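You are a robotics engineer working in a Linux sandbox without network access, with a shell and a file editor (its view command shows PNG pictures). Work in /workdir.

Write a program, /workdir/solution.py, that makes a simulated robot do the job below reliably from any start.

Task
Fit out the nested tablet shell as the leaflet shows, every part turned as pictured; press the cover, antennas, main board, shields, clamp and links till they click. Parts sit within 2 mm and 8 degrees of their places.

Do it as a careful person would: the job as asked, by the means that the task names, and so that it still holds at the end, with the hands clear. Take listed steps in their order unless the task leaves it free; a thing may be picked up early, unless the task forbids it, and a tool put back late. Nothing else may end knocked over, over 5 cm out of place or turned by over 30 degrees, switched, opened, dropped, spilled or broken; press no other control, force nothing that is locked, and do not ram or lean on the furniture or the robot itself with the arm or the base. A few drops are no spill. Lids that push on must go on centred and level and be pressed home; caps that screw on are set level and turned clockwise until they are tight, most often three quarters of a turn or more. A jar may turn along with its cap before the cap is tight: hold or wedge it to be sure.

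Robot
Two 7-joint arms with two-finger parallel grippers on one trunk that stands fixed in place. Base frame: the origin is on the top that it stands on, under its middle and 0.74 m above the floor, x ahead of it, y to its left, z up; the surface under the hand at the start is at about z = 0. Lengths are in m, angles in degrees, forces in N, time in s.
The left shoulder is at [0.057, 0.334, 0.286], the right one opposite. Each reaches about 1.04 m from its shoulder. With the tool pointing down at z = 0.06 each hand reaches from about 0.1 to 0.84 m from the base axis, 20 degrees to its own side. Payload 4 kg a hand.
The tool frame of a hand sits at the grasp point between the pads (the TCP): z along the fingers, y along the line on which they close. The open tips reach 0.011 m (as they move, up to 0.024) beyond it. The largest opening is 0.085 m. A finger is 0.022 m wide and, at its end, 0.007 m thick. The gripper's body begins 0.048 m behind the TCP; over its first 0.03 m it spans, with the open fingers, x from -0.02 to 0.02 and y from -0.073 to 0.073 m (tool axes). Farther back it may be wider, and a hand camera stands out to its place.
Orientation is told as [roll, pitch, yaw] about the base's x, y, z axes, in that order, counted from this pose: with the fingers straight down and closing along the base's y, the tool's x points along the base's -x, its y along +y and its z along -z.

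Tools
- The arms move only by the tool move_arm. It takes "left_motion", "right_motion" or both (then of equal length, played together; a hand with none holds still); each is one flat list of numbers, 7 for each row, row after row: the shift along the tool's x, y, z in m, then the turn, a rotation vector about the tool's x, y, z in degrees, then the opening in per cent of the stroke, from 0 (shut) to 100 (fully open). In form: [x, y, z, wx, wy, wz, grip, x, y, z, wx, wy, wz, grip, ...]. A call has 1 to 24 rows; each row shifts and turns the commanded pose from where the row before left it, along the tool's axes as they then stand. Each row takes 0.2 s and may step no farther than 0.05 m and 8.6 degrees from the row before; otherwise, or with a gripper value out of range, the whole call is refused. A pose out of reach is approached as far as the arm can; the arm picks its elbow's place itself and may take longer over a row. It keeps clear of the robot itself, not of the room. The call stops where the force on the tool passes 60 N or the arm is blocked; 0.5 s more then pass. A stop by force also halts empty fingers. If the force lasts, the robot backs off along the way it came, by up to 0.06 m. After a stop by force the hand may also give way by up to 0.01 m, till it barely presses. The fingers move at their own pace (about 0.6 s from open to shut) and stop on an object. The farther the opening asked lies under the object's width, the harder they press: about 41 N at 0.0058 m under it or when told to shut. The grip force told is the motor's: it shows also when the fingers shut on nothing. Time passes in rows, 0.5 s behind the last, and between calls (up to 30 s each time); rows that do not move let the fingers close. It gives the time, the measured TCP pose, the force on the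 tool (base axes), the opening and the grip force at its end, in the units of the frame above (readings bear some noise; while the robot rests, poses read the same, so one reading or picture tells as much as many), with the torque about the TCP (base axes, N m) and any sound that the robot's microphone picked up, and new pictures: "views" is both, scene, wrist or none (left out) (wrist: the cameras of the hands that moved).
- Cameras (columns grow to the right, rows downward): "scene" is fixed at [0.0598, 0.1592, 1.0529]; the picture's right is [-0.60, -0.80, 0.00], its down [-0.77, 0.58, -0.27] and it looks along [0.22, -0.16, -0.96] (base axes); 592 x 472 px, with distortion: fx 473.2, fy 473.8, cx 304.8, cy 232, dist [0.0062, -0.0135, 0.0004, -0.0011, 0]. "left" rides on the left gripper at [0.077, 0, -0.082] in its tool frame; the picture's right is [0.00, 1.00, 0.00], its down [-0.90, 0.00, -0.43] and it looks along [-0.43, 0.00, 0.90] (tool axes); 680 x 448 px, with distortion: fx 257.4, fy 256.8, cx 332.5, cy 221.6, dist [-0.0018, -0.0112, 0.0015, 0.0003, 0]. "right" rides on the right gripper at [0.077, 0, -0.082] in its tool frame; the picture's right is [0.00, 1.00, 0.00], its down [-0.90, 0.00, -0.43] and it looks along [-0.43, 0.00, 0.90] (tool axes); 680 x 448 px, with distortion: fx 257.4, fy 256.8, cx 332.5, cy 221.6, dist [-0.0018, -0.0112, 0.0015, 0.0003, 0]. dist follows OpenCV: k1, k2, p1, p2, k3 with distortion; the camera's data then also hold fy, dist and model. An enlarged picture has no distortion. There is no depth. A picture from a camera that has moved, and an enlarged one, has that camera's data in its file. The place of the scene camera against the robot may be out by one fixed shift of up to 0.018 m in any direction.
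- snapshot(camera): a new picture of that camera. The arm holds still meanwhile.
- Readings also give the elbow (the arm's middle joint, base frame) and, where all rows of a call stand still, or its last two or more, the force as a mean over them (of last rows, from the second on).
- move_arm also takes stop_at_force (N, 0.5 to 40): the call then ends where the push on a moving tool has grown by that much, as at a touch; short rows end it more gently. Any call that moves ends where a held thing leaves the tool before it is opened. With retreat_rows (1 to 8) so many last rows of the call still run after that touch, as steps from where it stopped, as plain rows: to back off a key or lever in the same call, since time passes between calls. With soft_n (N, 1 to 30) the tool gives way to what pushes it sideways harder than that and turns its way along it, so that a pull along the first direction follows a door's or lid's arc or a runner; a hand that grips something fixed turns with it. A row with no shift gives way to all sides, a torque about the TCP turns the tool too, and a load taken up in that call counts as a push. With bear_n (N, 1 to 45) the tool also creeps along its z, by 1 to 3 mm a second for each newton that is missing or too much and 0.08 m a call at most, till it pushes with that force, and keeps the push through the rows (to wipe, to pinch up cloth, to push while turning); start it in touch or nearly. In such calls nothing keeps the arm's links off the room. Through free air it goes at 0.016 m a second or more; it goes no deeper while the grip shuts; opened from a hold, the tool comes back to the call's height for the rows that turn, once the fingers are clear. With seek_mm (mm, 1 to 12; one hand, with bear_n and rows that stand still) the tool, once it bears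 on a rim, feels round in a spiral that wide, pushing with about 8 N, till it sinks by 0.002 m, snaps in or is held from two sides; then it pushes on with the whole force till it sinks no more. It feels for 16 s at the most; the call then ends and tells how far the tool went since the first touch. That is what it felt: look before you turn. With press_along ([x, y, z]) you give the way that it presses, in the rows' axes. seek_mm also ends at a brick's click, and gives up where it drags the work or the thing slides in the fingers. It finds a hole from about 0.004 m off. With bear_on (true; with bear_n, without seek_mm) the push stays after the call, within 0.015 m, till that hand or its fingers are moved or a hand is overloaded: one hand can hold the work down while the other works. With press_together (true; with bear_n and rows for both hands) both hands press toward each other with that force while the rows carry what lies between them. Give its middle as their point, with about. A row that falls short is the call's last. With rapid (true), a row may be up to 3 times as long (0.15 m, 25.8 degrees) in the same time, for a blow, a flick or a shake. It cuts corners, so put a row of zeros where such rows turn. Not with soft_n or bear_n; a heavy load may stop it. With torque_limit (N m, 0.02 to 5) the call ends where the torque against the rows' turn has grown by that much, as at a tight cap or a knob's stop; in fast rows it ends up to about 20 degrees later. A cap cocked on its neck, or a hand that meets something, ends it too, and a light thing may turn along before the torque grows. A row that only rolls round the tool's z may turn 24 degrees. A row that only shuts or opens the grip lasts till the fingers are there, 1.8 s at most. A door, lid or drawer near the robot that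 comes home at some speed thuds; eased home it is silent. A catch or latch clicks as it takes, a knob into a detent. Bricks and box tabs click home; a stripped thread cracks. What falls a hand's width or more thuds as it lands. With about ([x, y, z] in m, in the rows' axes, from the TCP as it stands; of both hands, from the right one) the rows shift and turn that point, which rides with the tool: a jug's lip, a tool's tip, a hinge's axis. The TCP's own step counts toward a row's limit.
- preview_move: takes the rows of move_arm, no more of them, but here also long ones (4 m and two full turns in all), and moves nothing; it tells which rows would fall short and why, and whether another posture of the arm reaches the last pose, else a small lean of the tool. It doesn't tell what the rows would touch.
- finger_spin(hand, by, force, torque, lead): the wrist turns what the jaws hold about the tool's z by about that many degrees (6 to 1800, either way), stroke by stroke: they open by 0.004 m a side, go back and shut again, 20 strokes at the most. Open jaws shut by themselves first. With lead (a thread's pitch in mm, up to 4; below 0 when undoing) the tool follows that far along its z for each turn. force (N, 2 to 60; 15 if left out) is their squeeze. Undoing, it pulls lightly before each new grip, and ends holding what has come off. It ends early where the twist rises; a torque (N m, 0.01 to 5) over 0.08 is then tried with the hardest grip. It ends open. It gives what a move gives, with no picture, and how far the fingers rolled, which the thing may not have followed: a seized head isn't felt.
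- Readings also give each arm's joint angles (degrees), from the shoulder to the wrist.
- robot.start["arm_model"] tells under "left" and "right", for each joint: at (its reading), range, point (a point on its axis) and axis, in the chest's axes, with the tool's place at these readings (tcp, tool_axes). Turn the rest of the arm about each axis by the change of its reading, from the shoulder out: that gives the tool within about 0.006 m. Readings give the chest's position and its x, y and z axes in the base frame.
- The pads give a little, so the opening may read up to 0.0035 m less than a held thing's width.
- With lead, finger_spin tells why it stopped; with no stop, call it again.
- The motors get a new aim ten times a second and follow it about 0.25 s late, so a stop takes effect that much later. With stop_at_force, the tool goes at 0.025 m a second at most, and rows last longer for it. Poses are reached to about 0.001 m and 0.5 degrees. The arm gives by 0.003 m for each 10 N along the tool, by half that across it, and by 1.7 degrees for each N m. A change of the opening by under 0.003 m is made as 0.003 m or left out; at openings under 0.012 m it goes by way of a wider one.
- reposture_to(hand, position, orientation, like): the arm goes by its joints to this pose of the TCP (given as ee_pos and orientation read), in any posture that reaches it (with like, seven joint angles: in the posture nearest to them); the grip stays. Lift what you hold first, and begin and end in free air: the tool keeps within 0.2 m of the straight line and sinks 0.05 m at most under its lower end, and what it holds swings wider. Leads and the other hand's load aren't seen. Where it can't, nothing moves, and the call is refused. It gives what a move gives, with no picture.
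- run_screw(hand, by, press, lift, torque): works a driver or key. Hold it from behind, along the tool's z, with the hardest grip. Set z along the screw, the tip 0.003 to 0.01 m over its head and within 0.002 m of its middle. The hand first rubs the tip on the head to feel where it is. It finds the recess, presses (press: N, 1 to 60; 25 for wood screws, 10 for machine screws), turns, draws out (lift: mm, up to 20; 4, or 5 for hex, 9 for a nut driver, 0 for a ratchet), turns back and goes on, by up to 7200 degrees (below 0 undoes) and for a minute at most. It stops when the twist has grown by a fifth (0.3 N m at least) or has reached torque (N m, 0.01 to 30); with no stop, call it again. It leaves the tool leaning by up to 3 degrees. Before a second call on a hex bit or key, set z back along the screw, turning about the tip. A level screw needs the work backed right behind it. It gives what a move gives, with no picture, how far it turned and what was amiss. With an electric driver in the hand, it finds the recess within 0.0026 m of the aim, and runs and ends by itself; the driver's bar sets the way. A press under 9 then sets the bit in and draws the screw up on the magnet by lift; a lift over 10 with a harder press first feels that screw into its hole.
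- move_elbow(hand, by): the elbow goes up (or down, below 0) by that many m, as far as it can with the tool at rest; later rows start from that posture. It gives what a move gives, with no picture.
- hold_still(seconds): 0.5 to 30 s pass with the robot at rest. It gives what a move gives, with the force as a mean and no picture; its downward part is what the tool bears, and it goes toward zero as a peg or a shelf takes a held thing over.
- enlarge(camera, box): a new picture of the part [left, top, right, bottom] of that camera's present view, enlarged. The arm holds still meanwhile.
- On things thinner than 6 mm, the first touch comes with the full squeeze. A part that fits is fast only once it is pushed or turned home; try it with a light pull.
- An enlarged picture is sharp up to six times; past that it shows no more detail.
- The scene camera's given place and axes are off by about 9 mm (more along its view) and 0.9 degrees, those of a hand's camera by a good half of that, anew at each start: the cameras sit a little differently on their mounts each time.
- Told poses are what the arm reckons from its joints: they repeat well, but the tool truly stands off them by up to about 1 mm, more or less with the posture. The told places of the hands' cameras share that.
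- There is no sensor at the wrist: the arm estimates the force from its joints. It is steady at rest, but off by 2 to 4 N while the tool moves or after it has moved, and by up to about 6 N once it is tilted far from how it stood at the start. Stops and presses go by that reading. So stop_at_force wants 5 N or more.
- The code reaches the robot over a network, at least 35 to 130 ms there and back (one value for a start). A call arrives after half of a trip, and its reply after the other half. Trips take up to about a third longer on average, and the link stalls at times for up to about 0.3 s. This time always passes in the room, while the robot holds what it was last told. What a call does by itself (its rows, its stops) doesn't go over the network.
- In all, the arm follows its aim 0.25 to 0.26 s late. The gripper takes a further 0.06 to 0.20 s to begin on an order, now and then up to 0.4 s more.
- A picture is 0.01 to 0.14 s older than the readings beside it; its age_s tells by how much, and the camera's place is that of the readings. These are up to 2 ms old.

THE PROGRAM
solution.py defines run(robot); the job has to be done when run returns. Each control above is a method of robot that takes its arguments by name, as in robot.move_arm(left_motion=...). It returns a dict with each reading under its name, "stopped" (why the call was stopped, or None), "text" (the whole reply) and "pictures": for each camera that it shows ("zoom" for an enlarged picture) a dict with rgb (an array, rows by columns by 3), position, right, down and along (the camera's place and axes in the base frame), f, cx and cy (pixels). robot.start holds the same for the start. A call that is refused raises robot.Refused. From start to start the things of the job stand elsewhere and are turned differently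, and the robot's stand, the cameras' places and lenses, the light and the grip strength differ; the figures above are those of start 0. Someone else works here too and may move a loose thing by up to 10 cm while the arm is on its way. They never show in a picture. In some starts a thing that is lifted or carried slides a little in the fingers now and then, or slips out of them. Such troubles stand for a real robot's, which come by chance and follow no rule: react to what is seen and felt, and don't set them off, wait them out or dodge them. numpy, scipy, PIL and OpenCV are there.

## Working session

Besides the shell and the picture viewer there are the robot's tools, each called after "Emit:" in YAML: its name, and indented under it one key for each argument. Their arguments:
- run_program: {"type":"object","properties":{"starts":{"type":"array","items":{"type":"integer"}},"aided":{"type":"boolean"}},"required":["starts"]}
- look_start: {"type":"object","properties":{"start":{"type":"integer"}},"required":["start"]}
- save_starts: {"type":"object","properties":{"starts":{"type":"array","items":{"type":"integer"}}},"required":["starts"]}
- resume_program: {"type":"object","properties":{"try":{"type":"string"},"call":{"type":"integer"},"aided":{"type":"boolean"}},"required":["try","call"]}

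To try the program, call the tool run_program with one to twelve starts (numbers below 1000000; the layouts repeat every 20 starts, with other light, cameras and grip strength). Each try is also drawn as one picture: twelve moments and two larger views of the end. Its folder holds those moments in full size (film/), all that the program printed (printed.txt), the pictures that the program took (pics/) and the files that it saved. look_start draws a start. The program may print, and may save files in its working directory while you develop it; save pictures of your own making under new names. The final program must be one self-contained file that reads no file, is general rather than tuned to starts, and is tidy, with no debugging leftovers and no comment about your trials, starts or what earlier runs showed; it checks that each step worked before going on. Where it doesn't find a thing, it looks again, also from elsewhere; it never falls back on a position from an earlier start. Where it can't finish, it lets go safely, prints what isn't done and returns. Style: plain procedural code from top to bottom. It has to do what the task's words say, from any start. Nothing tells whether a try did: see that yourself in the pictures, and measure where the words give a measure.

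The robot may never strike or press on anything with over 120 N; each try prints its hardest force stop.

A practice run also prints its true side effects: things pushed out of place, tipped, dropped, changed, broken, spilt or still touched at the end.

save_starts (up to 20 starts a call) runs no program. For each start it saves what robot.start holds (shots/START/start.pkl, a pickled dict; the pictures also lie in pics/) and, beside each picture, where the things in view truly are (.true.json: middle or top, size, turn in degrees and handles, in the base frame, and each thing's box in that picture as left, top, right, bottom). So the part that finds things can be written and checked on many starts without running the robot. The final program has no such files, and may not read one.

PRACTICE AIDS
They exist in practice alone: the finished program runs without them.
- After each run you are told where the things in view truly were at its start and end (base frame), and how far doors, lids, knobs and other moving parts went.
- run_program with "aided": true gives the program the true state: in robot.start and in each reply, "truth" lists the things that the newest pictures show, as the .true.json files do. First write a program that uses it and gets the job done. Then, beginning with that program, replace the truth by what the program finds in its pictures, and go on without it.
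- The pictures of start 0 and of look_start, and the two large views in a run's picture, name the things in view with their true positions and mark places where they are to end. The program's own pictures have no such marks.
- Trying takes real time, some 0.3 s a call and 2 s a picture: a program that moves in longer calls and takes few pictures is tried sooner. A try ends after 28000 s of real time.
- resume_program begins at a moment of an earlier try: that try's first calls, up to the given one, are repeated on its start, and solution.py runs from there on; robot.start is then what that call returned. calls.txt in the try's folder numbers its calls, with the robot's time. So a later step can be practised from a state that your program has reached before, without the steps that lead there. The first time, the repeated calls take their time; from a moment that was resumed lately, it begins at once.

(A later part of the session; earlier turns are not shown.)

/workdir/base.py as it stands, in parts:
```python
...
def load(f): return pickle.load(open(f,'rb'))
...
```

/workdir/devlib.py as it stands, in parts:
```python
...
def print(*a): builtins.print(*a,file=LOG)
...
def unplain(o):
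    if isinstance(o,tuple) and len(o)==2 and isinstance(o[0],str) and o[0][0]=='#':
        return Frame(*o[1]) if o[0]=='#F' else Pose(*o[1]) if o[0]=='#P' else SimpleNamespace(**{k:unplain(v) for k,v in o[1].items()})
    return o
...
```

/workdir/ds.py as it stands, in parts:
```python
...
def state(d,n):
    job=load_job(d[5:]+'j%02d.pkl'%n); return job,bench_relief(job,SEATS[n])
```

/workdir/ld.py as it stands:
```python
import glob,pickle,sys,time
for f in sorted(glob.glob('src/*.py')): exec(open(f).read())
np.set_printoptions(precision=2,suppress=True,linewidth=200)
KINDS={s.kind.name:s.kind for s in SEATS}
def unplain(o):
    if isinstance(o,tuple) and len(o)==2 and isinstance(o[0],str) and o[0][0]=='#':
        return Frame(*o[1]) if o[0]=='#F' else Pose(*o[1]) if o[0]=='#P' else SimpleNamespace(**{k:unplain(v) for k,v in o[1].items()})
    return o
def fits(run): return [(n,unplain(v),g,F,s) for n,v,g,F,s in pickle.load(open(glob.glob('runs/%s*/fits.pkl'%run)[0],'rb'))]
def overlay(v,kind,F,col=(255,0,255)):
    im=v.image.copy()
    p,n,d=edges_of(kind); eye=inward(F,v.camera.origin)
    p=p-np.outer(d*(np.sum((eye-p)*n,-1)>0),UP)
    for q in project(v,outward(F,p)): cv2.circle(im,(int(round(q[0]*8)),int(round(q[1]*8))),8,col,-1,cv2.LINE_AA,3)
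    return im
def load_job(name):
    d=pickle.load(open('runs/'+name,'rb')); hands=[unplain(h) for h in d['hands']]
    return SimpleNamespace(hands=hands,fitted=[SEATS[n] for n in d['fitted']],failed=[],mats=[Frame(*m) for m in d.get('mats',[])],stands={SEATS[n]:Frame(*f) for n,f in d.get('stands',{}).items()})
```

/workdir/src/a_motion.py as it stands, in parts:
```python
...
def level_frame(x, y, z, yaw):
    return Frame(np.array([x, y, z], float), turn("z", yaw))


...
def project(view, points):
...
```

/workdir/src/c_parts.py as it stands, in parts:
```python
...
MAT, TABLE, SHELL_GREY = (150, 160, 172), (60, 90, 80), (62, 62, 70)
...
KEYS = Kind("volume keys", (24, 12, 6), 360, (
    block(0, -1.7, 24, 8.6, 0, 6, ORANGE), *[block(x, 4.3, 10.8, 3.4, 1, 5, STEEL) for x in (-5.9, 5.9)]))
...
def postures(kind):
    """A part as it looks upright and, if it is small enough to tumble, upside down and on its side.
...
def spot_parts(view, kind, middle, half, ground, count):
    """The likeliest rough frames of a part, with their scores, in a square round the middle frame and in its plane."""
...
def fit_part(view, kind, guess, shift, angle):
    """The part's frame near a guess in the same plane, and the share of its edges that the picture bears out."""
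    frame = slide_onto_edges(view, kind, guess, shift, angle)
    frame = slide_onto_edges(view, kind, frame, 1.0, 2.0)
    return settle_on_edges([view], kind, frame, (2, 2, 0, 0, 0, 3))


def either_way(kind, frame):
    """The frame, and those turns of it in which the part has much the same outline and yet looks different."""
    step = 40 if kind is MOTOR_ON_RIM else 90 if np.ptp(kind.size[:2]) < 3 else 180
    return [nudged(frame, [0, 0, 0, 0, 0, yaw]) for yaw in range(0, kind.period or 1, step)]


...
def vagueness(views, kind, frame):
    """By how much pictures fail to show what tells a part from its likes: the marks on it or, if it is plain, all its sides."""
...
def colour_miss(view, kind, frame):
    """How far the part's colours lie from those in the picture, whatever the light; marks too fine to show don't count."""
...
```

```bash
cd /workdir && cat > s69.py <<'E'
from ds import *
d='runs/064_start301/'; job,relief=state(d,6); pics=[]; crops=[]
for o in range(19,24):
    r=pickle.load(open(d+'over%02d.pkl'%o,'rb')); h,v,m,hf=r['pics'][0]; h,v=unplain(h),unplain(v)
    t=[t for t in r['truth'] if 'key' in t['name']]
    if not t: continue
    c=np.array(t[0]['centre'])*1000; p=project(v,c).astype(int)
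    crops.append(cv2.resize(np.pad(v.image,((200,200),(200,200),(0,0)))[p[1]+130:p[1]+270,p[0]+130:p[0]+270],(280,280)))
    out=''
    for n,shape in enumerate(postures(KEYS)):
        sc,F=spot_parts(v,shape,level_frame(*c[:2],5,0),8,MAT,1)[0]; G,sup=max((fit_part(v,shape,g,2,7) for g in either_way(shape,F)),key=lambda x:x[1])
        out+='| %d spot %.2f sup %.2f col %.2f vag %.2f '%(n,sc,sup,colour_miss(v,shape,G),vagueness([v],shape,G))
    print(o,out)
cv2.imwrite('v/a.jpg',np.hstack(crops)[...,::-1])
E
python3 s69.py
```

```text
19 | 0 spot 0.38 sup 0.36 col 0.61 vag 0.38 | 1 spot 0.30 sup 0.17 col 0.92 vag 0.52 | 2 spot 0.41 sup 0.28 col 0.71 vag 0.48 | 3 spot 0.39 sup 0.43 col 0.46 vag 0.01 
20 | 0 spot 0.59 sup 0.31 col 0.63 vag 0.34 | 1 spot 0.48 sup 0.33 col 0.75 vag 0.43 | 2 spot 0.73 sup 0.38 col 0.58 vag 0.52 | 3 spot 0.45 sup 0.25 col 0.68 vag 0.15 
21 | 0 spot 0.60 sup 0.48 col 0.49 vag 0.14 | 1 spot 0.48 sup 0.35 col 0.80 vag 0.53 | 2 spot 0.78 sup 0.41 col 0.52 vag 0.56 | 3 spot 0.44 sup 0.62 col 0.52 vag 0.00 
22 | 0 spot 0.25 sup 0.44 col 0.60 vag 0.13 | 1 spot 0.21 sup 0.42 col 0.93 vag 0.36 | 2 spot 0.28 sup 0.44 col 0.69 vag 0.08 | 3 spot 0.25 sup 0.85 col 0.46 vag 0.00 
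23 | 0 spot 0.40 sup 0.37 col 0.61 vag 0.10 | 1 spot 0.31 sup 0.35 col 0.89 vag 0.31 | 2 spot 0.41 sup 0.29 col 0.66 vag 0.39 | 3 spot 0.37 sup 0.63 col 0.56 vag 0.00 
```

View /workdir/v/a.jpg

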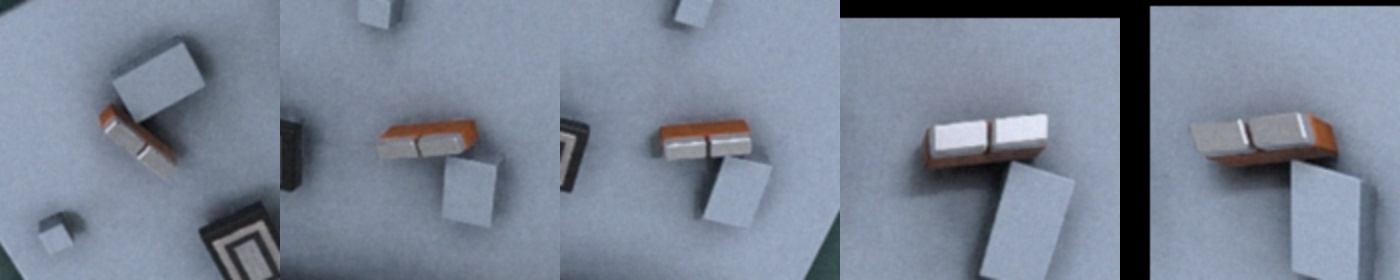

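```bash
cd /workdir && ls && wc -l src/*.py && df -h . | tail -1 && du -sh runs && diff -r a_bak_src_064 src
```

```text
a_bak_src_062
a_bak_src_063
a_bak_src_064
ba1.py
ba2.py
bak_src_020
bak_src_023
bak_src_024
bak_src_031
bak_src_033
bak_src_034
bak_src_044
bak_src_049
base.py
dev1.py
dev2.py
dev3.py
dev4.py
dev5.py
devlib.py
ds.py
dv.py
exp
geo.py
h1.py
h2.py
last.sh
ld.py
lg.py
lg.sh
lg2.sh
m1.py
m2.py
mk.sh
mont.py
old_handling.txt
p1.py
p2.py
p3.py
p4.py
p5.py
p6.py
pics
runs
s1.py
s10.py
s11.py
s12.py
s13.py
s14.py
s15.py
s16.py
s17.py
s18.py
s19.py
s2.py
s20.py
s21.py
s22.py
s23.py
s24.py
s25.py
s26.py
s27.py
s28.py
s29.py
s3.py
s30.py
s31.py
s32.py
s33.py
s34.py
s35.py
s36.py
s37.py
s38.py
s39.py
s4.py
s40.py
s41.py
s42.py
s43.py
s44.py
s45.py
s46.py
s47.py
s48.py
s5.py
s6.py
s60.py
s61.py
s62.py
s63.py
s64.py
s65.py
s66.py
s67.py
s68.py
s69.py
s7.py
s8.py
s9.py
sh.sh
shellpnp.py
shots
solution.py
src
start0
t1.py
t2.py
t3.py
t4.py
t5.py
t9.py
v
  448 src/a_motion.py
  154 src/b_shell.py
  302 src/c_parts.py
  328 src/d_plan.py
  286 src/e_look.py
  182 src/f_handle.py
  215 src/g_run.py
 1915 total
/dev/vda        252G  8.7G   73G  11% /
7.2G	runs
diff -r a_bak_src_064/c_parts.py src/c_parts.py
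13c13
< BEIGE, GOLD, ORANGE, RED = (170, 157, 132), (175, 150, 85), (195, 105, 50), (180, 52, 50)
---
> BEIGE, GOLD, YELLOW, ORANGE, RED = (170, 157, 132), (175, 150, 85), (210, 180, 45), (195, 105, 50), (180, 52, 50)
67c67
<     block(0, 0, 10, 24, 0, 6, (210, 180, 45)), disc(0, 9, 2.6, 6, 6, STEEL), disc(0, -9, 2.6, 6, 6, STEEL)))
---
>     block(0, 0, 10, 24, 0, 6, YELLOW), disc(0, 9, 2.6, 6, 6, STEEL), disc(0, -9, 2.6, 6, 6, STEEL)))
76a77,78
> CLAMP_ON_SIDE = Kind(CLAMP.name, (6, 24, 10), 360, (
>     block(1.1, 0, 3.8, 24, 0, 10, YELLOW), *[block(0, y, 6, 4.5, 0, 10, YELLOW) for y in (-9.75, 9.75)]))
91c93
<     (across, along), thickness = sorted(kind.size[:2], reverse=height < 4), body.top - body.bottom
---
>     (across, along), thickness = sorted(kind.size[:2], reverse=height < 4), 5.0 if kind is JACK else body.top - body.bottom
99,100c101,102
<     if kind is MOTOR:
<         found.append(MOTOR_ON_RIM)
---
>     if kind in (MOTOR, CLAMP):
>         found.append(MOTOR_ON_RIM if kind is MOTOR else CLAMP_ON_SIDE)
diff -r a_bak_src_064/f_handle.py src/f_handle.py
155c155
<     """Stands a part that lies upside down on its side; gives a level frame under it, with x the way its top faces."""
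---
>     """Swings a part over by a quarter turn; gives a level frame under it, with x the way that its underside faces now."""
171c171,174
<     """Stands a tumbled part on its side, unless it stands so, and tips it over with shut fingertips that rise as they push."""
---
>     """Stands a tumbled part on its side, unless it stands so, and tips it over with shut fingertips that rise as they push.
>     The clamp is too stocky to tip, so it is swung each quarter of the way."""
>     if shape.name == CLAMP.name:
>         return stand_up(hands, shape, place)
diff -r a_bak_src_064/g_run.py src/g_run.py
132,135c132,133
< def fit_one(job, seat, place):
<     """Finds a part, from this place on, brings it into its seat and presses it home, trying anew after each mishap.
<     Tells whether all went smoothly."""
<     places = search(job, seat, place and place.origin)
---
> def begin(job, seat):
>     """Maps the bench for work on one part, and forgets what was tried with the one before."""
139c137,143
<     smooth = True
---
> 
> 
> def fit_one(job, seat, place):
>     """Finds a part, from this place on, brings it into its seat and presses it home, trying anew after each mishap.
>     Tells whether all went smoothly."""
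>     begin(job, seat)
>     places, smooth = search(job, seat, place and place.origin), True
165a170,179
> def still_seated(job, seat):
>     """Whether a look, without a touch, shows a part lying level in its seat."""
>     begin(job, seat)
>     try:
>         hand, shape, place = look_at(job, seat, frame_of(seat))
>     except Trouble:
>         return False
>     return shape is seat.kind and in_seat(hand, seat, place) and tilt_of(place) < 4 and place.origin[2] < seat.level + 1.8
> 
> 
167,169c181,186
<     """Makes sure that the earlier parts which merely lie in their brackets, with nothing on them, are still there."""
<     for seat in job.fitted[:-1]:
<         if seat.press is None and not any(lies_on(other, seat) for other in job.fitted):
---
>     """Looks at the parts that merely lie in their brackets, with nothing on them, and puts back those that have left them.
>     Any touch may jolt the others, so it ends only after a round without one."""
>     loose = [seat for seat in job.fitted if seat.press is None and not any(lies_on(other, seat) for other in job.fitted)]
>     for _ in range(4):
>         touched = False
>         for seat in loose:
171c188,194
<             fit_one(job, seat, frame_of(seat))
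---
>             if still_seated(job, seat):
>                 job.fitted.append(seat)
>             else:
>                 touched = True
>                 fit_one(job, seat, frame_of(seat))
>         if not touched:
>             break
```

```bash
cd /workdir && cat src/g_run.py
```

```text
# ---------------------------------------------------------------- the job

TRIES = 30


def misplacement(kind, frame, goal):
    """How far the worst corner of a part lies from where it belongs, seen from above."""
    error = level_frame(*inward(goal, frame.origin)[:2], 0, turn_from(kind, goal, frame))
    outline = corners(kind.size[0] / 2, kind.size[1] / 2)
    return np.abs(outward(error, outline) - outline).max()


def choose_carry(job, seat, place):
    """The cheapest carry that an arm can follow, if any; its hand has the bench to itself afterwards."""
    for carry in plan(job, seat, place)[:12]:
        hand = carry.hand
        take_turn(hand, job.hands)
        start, goal = (gripping(hand, compose(hand.shell, end), carry.grip) for end in (carry.start, carry.goal))
        if can_follow(hand, [start, raised(start, 20), raised(goal, 20), goal]):
            return carry
    return None


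def look_at(job, seat, place):
    """Examines a part, if it can with the hand that will take it; gives that hand, its posture and its frame in the shell."""
    kind = seat.kind
    lookers = [(hand, hand.pose.yaw) for hand in sorted(job.hands, key=lambda hand: hand.parked)]
    carry = misplacement(kind, place, frame_of(seat)) > 4 and choose_carry(job, seat, place)
    if carry:
        lookers.insert(0, (carry.hand, yaw_of(compose(carry.hand.shell, carry.start)) + carry.grip.yaw))
    for hand, yaw in lookers:
        try:
            take_turn(hand, job.hands)
            shape, frame = examine(hand, kind, compose(hand.shell, place), yaw, job.relief)
        except OutOfSight:
            continue
        place = relative(hand.shell, frame)
        if any(twin.kind is kind and misplacement(kind, place, frame_of(twin)) < 2.5 and place.origin[2] < twin.level + 2.5
               for twin in job.fitted):
            raise Missing(f"that {kind.name} is the one that is fitted already")
        if on_stand(shape, place):
            note_stand(job, seat, place)
        return hand, *(side_up(job, shape, place) if kind is KEYS else (shape, place))
    raise Missing(f"no camera gets over the {kind.name}")


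def side_up(job, shape, place):
    """The posture and frame of the keys, which look alike from above and below. They tumble about their long side,
    so they are upside down if they point the other way than they should after all the turns that the hands gave them."""
    along = yaw_of(place) + 90 * (shape is not KEYS)
    swing = 0 if job.heading is None else wrap(along - job.heading)
    if shape is KEYS and abs(swing) < 110:
        job.heading = along
        return shape, place
    job.heading = along + 180 * (abs(swing) > 90)
    return (postures(KEYS)[1], nudged(place, [0, 0, 0, 0, 0, 90])) if shape is KEYS else (shape, place)


def note_stand(job, seat, place):
    """Notes the stand that a part lies on; whatever else was taken to lie there lies elsewhere."""
    former = job.stands.pop(seat, None)
    for other, stand in list(job.stands.items()):
        if other not in job.fitted and overlap(seat.kind, place, other.kind, stand):
            del job.stands[other]
            if other.kind is seat.kind and former:
                job.stands[other] = former
    job.stands[seat] = place
    job.relief = bench_relief(job, seat)


def carry_on(job, seat, looker, carry):
    """Carries a part that has just been examined; gives the frame at which it was let go."""
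    hand, start = carry.hand, compose(carry.hand.shell, carry.start)
    job.failed.append(carry)
    if hand is not looker:
        guess = nudged(start, carry.kind.slant)
        shape, seen = examine(hand, seat.kind, guess, yaw_of(start) + carry.grip.yaw, job.relief)
        if shape.size != seat.kind.size or misplacement(shape, seen, guess) > 12:
            raise Trouble(f"the two cameras disagree on the {shape.name}")
        start = compose(aligned(shape, seen, guess), relative(guess, start))
    grip = take(hand, carry.kind, start, carry.grip)
    job.failed.clear()
    try:
        set_down(hand, carry.kind, carry.goal, grip)
    finally:
        if job.heading is not None:
            job.heading += hand.pose.yaw - yaw_of(start) - grip.yaw
    return carry.goal


def in_seat(hand, seat, place):
    """Whether a part that the hand has just looked at lies in its seat."""
    if misplacement(seat.kind, place, frame_of(seat)) > 4:
        return False
    return misplacement(seat.kind, relative(sight_shell(hand), compose(hand.shell, place)), frame_of(seat)) < 1.6


def bring_nearer(job, seat, hand, place):
    """Slides a part into a seat that is close by, or carries it, or else makes room for the fingers; gives its new frame."""
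    kind, goal = seat.kind, frame_of(seat)
    if misplacement(kind, place, goal) < 9 and job.attempts["slide"] < 2:
        job.attempts["slide"] += 1
    elif carry := len(job.failed) < 3 and choose_carry(job, seat, place):
        goal = carry_on(job, seat, hand, carry)
        job.attempts.clear()
        return goal
    else:
        goal = roomier_place(job, seat, place)
        job.slides.append(goal)
        job.failed.clear()
    drag(job.hands, kind, place, goal, job.relief)
    return goal


def advance(job, seat, hand, shape, place):
    """Takes the next step with a part that the hand has just examined; gives where it lies then, or None once it is home."""
    if shape is not seat.kind:
        shape = shape._replace(period=180) if shape in TUMBLED_LINKS else shape
        bay = turning_seat(job, shape)
        if misplacement(shape, place, frame_of(bay)) > 4:
            place = bring_nearer(job, bay, hand, place)
        if misplacement(shape, place, frame_of(bay)) > 4:
            return place
        return turn_over(job.hands, shape, aligned(shape, levelled(place), frame_of(bay)))
    if in_seat(hand, seat, place) and job.attempts["press"] <= job.attempts["slide"]:
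        job.attempts["press"] += 1
        return None if press(job.hands, seat) else frame_of(seat)
    return bring_nearer(job, seat, hand, place)


def begin(job, seat):
    """Maps the bench for work on one part, and forgets what was tried with the one before."""
    job.relief, job.failed, job.slides, job.attempts, job.heading = bench_relief(job, seat), [], [], Counter(), None
    for hand in job.hands:
        hand.clicked = False


def fit_one(job, seat, place):
    """Finds a part, from this place on, brings it into its seat and presses it home, trying anew after each mishap.
    Tells whether all went smoothly."""
    begin(job, seat)
    places, smooth = search(job, seat, place and place.origin), True
    for _ in range(TRIES):
        try:
            place = place or next(places, None)
            if place is None:
                break
            place = advance(job, seat, *look_at(job, seat, place))
            if place is None:
                job.fitted.append(seat)
                return smooth
            places = search(job, seat, place.origin)
        except Missing as trouble:
            print(f"{trouble}; looking elsewhere")
            place, smooth, job.heading = None, False, None if smooth else job.heading
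        except Trouble as trouble:
            print(f"{trouble}; trying again")
            hand = min(job.hands, key=lambda each: each.parked)
            place, places, smooth = None, search(job, seat, inward(hand.shell, hand.tool.origin)), False
            let_go(hand)
    raise Trouble(f"the {seat.kind.name} could not be fitted")


def lies_on(upper, lower):
    apart = np.abs([upper.x - lower.x, upper.y - lower.y])
    return upper.level > lower.level and np.all(2 * apart < np.add(upper.kind.size, lower.kind.size)[:2])


def still_seated(job, seat):
    """Whether a look, without a touch, shows a part lying level in its seat."""
    begin(job, seat)
    try:
        hand, shape, place = look_at(job, seat, frame_of(seat))
    except Trouble:
        return False
    return shape is seat.kind and in_seat(hand, seat, place) and tilt_of(place) < 4 and place.origin[2] < seat.level + 1.8


def recheck(job):
    """Looks at the parts that merely lie in their brackets, with nothing on them, and puts back those that have left them.
    Any touch may jolt the others, so it ends only after a round without one."""
    loose = [seat for seat in job.fitted if seat.press is None and not any(lies_on(other, seat) for other in job.fitted)]
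    for _ in range(4):
        touched = False
        for seat in loose:
            job.fitted.remove(seat)
            if still_seated(job, seat):
                job.fitted.append(seat)
            else:
                touched = True
                fit_one(job, seat, frame_of(seat))
        if not touched:
            break


def run(robot):
    hands = [make_hand(robot, name) for name in ("left", "right")]
    job = SimpleNamespace(hands=hands, mats=[], stands={}, fitted=[],
                          relief=None, failed=[], slides=[], attempts=Counter(), heading=None)
    try:
        find_shell(hands)
        find_stands(job)
        for seat in SEATS:
            if not fit_one(job, seat, job.stands.get(seat)) or seat is SEATS[-1]:
                recheck(job)
        print("All parts are fitted.")
    except (Trouble, robot.Refused) as trouble:
        print(f"Stopped: {trouble}. Not done:", ", ".join(seat.kind.name for seat in SEATS if seat not in job.fitted))
    for hand in sorted(hands, key=lambda each: each.parked):
        try:
            let_go(hand)
            park(hand)
        except (Trouble, robot.Refused) as trouble:
            print(f"The {hand.name} hand stays where it is: {trouble}")
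```

```bash
cd /workdir && cat src/f_handle.py
```

```text
# ---------------------------------------------------------------- taking, setting down and pressing

CARRY_LEVEL, RIBBON_CARRY_LEVEL = 34.0, 95.0
HARDEST_PRESS = 53.0


def holds(hand, grip):
    return hand.squeeze > 5 and grip.width - 3.6 < hand.gap < grip.width + 1.5


def carrying(hand, kind, frame, grip):
    """The pose that holds a part over this frame, just high enough to clear everything on the bench."""
    level = RIBBON_CARRY_LEVEL if kind.ribbon else CARRY_LEVEL
    return gripping(hand, at_level(frame, level + frame.origin[2] - lowest_level(frame, kind.size)), grip)


def poised(hand, frame, grip, distance):
    return gripping(hand, nudged(frame, [0, 0, distance, 0, 0, 0]), grip)


def held_frame(hand, grip):
    return compose(hand.tool, relative(tool_frame(gripping(hand, ORIGIN, grip)), ORIGIN))


def take(hand, kind, frame, grip):
    """Grips a part and lifts it; gives the grip as it came out."""
    hand.opening = grip.width + PLAY
    travel(hand, poised(hand, frame, grip, 12))
    frame = confirm(hand, kind, frame)
    go(hand, poised(hand, frame, grip, 7), step=4, across=0.6, upward=0.8)
    move(hand, poised(hand, frame, grip, -0.2), step=2)
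    miss = (hand.tool.origin - gripping(hand, frame, grip).position) @ frame.axes @ turn("z", grip.yaw)
    if miss[2] > 2.2:
        raise Trouble(f"the fingers do not get down beside the {kind.name}")
    grip = grip._replace(tips=grip.tips + turn("z", grip.yaw) @ (miss * [1, 0, 1]))
    set_opening(hand, grip.width - 5)
    if not holds(hand, grip):
        raise Trouble(f"the fingers did not close on the {kind.name}")
    go(hand, carrying(hand, kind, frame, grip), step=6)
    return grip


def check_hold(hand, kind, grip):
    """The grip as the camera sees it. The fingers keep a part centred and square, but it may slide along them;
    one that seems to have come toward the camera may as well have sunk, which does no harm."""
    view = view_of(hand, kind, held_frame(hand, grip), 6)
    along = turn("z", grip.yaw)[:, 0]
    shifts = np.arange(-5, 5.1, 0.25)
    supports = [edge_support(view, kind, held_frame(hand, grip._replace(tips=grip.tips + along * shift))) for shift in shifts]
    best = np.argmax(supports - 0.1 * (np.abs(shifts) > 0.8))
    if not holds(hand, grip) or supports[best] < 0.25:
        raise Trouble(f"the {kind.name} has slipped in the fingers")
    return grip._replace(tips=grip.tips + along * (shifts[best] if shifts[best] < -1.6 else min(shifts[best] / 2, 0.5)))


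def set_down(hand, kind, goal, grip):
    """Carries the held part to a frame of the shell, lowers it till it or the fingers touch, and lets go."""
    frame = compose(hand.shell, goal)
    go(hand, carrying(hand, kind, frame, grip), step=18)
    go(hand, gripping(hand, at_level(frame, FLOOR + 12), grip), step=6)
    grip = check_hold(hand, kind, grip)
    frame = at_level(levelled(compose(sight_shell(hand), goal)), frame.origin[2] + grip.drop)
    pose = gripping(hand, frame, grip)
    for height in (3.5, 5.5, 5.5):
        go(hand, raised(pose, height), step=3, across=0.3, upward=0.8)
        move(hand, raised(pose, -1.5), step=1.2)
        miss = hand.tool.origin - pose.position
        if miss[2] < 0.7 or np.abs(miss[:2]).max() < 0.55:
            break
    move(hand, at_height(pose, hand.tool.origin[2]))
    set_opening(hand, grip.width + PLAY)
    go(hand, raised(pose, 22), step=6)


def let_go(hand):
    """Lowers whatever the fingers still hold onto what lies below, opens them and rises."""
    if hand.squeeze > 5 and hand.gap > 2:
        move(hand, at_height(hand.pose, tip_reach(hand, hand.gap)), step=3, stop_at_force=6)
        set_opening(hand, min(hand.gap + PLAY, STROKE))
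    move(hand, at_height(hand.pose, max(hand.pose.position[2], CLEAR_HEIGHT)), step=8)


def bear_down(hand, touch, depths):
    """Pushes straight down, ever harder, till something clicks; gives how far over this pose the fingers stop."""
    at_rest, slack = hand.force, np.zeros(3)
    for depth in depths:
        stopped = move(hand, touch._replace(position=touch.position - UP * depth + slack), step=1.5)
        if hand.clicked or stopped or np.linalg.norm(hand.force) > HARDEST_PRESS:
            break
        slack += (hand.force - at_rest) * [0.2, 0.2, 0]
    proud = hand.tool.origin[2] - touch.position[2]
    move(hand, raised(touch, 1), step=4)
    move(hand, raised(touch, 22), step=5)
    return proud


def touches(hands, point, yaw):
    """The hands and poses that put shut fingertips on a point of the shell's frame, along this yaw; easiest first.
    A leaning hand touches with the low edge of its tips, so it may as well stand crosswise."""
    options = []
    for hand, lean, turned in product(hands, (0, -12, -20, -28), (0, 90, 180, 270)):
        tip = [FINGER_WIDTH / 2 * -np.sign(lean), 0, tip_reach(hand, 0)]
        pose = Pose(outward(hand.shell, point), yaw_of(hand.shell) + yaw + turned, lean)
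        pose = pose._replace(position=outward(tool_frame(pose), np.negative(tip)))
        if within_reach(hand, pose) and (turned % 180 == 0 or lean <= -20):
            swing = abs(unwound(hand, pose).yaw - hand.pose.yaw)
            options.append((hand.parked - lean / 6 + across_body(hand, pose) / 10 + swing / 400, hand, pose))
    return [option[1:] for option in sorted(options, key=lambda option: option[0])]


def hover(hands, point, yaw):
    """Brings shut fingertips just over a point of the shell's frame; gives the hand and the pose at which they touch it."""
    for hand, touch in touches(hands, point, yaw):
        take_turn(hand, hands)
        if can_follow(hand, [touch]):
            hand.opening = 0.0
            travel(hand, raised(touch, 12))
            go(hand, raised(touch, 4), step=4, across=0.7, upward=0.5)
            return hand, touch
    raise Trouble("no hand gets there")


def press(hands, seat):
    """Presses on a part with shut fingers, till it clicks if it is to; tells whether it went home."""
    length, width, height = seat.kind.size
    spot = [seat.x + (seat.press or 0), np.clip(seat.y, -61, 61), seat.level + height]
    hand, touch = hover(hands, spot, 0 if length >= width else 90)
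    if seat.press is None:
        return bear_down(hand, touch, [2.5]) < 1.0
    return bear_down(hand, touch, [4, 7, 10, 13, *range(16, 36, 2)]) < 0.4 or any(each.clicked for each in hands)


def drag(hands, kind, frame, goal, relief):
    """Slides a part from one frame of the shell to another with the shut fingertips: under a light push on its top
    or, on the table, which holds it faster than they do, from behind."""
    behind = on_table(kind, frame) and spot_behind(kind, frame, goal, relief)
    spot = behind or max(spots_on_top(kind, frame, relief), key=lambda spot: bool(touches(hands, spot.origin, yaw_of(spot))))
    hand, touch = hover(hands, spot.origin, yaw_of(spot))
    for depth in range(2, 10):
        move(hand, raised(touch, -depth), step=2)
        if hand.tool.origin[2] > hand.pose.position[2] + 1.4:
            break
    middle, angle = outward(hand.shell, frame.origin), turn_from(kind, frame, goal)
    shift = (outward(hand.shell, goal.origin) - middle) * [1, 1, 0]
    if behind:
        move(hand, at_height(hand.pose, hand.tool.origin[2] - 0.2))
        shift *= 1 + 3 / np.linalg.norm(shift)
    end = middle + turn("z", angle) @ (hand.pose.position - middle) + shift
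    move(hand, hand.pose._replace(position=end, yaw=hand.pose.yaw + angle), step=2, stop_at_force=12)
    move(hand, raised(hand.pose, 24), step=5)


def stand_up(hands, shape, place):
    """Swings a part over by a quarter turn; gives a level frame under it, with x the way that its underside faces now."""
    hand, start = turner(hands, shape, place)
    if not hand:
        raise Trouble(f"no hand can turn the {shape.name} over")
    grip = take(hand, shape, start, turning_grip(shape))
    goal = stood_up(shape, start, grip)
    pose = gripping(hand, goal, grip)
    go(hand, raised(pose, 20), step=6)
    move(hand, pose, step=2)
    set_opening(hand, grip.width + PLAY)
    go(hand, raised(pose, 25), step=6)
    middle = outward(goal, UP * shape.size[2] / 2)
    return relative(hand.shell, level_frame(*middle[:2], start.origin[2], yaw_of(start)))


def turn_over(hands, shape, place):
    """Stands a tumbled part on its side, unless it stands so, and tips it over with shut fingertips that rise as they push.
    The clamp is too stocky to tip, so it is swung each quarter of the way."""
    if shape.name == CLAMP.name:
        return stand_up(hands, shape, place)
    if shape.size[0] > shape.size[2]:
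        place = stand_up(hands, shape, place)
    thickness, height = sorted(shape.size[::2])
    hand, touch = hover(hands, outward(place, [thickness / 2 + 5 + FINGER_WIDTH / 2, 0, height - 6.7]), yaw_of(place))
    move(hand, touch, step=2)
    move(hand, touch._replace(position=touch.position + compose(hand.shell, place).axes @ [-22, 0, 9.6]), step=2)
    move(hand, raised(hand.pose, 24), step=5)
    return place
```

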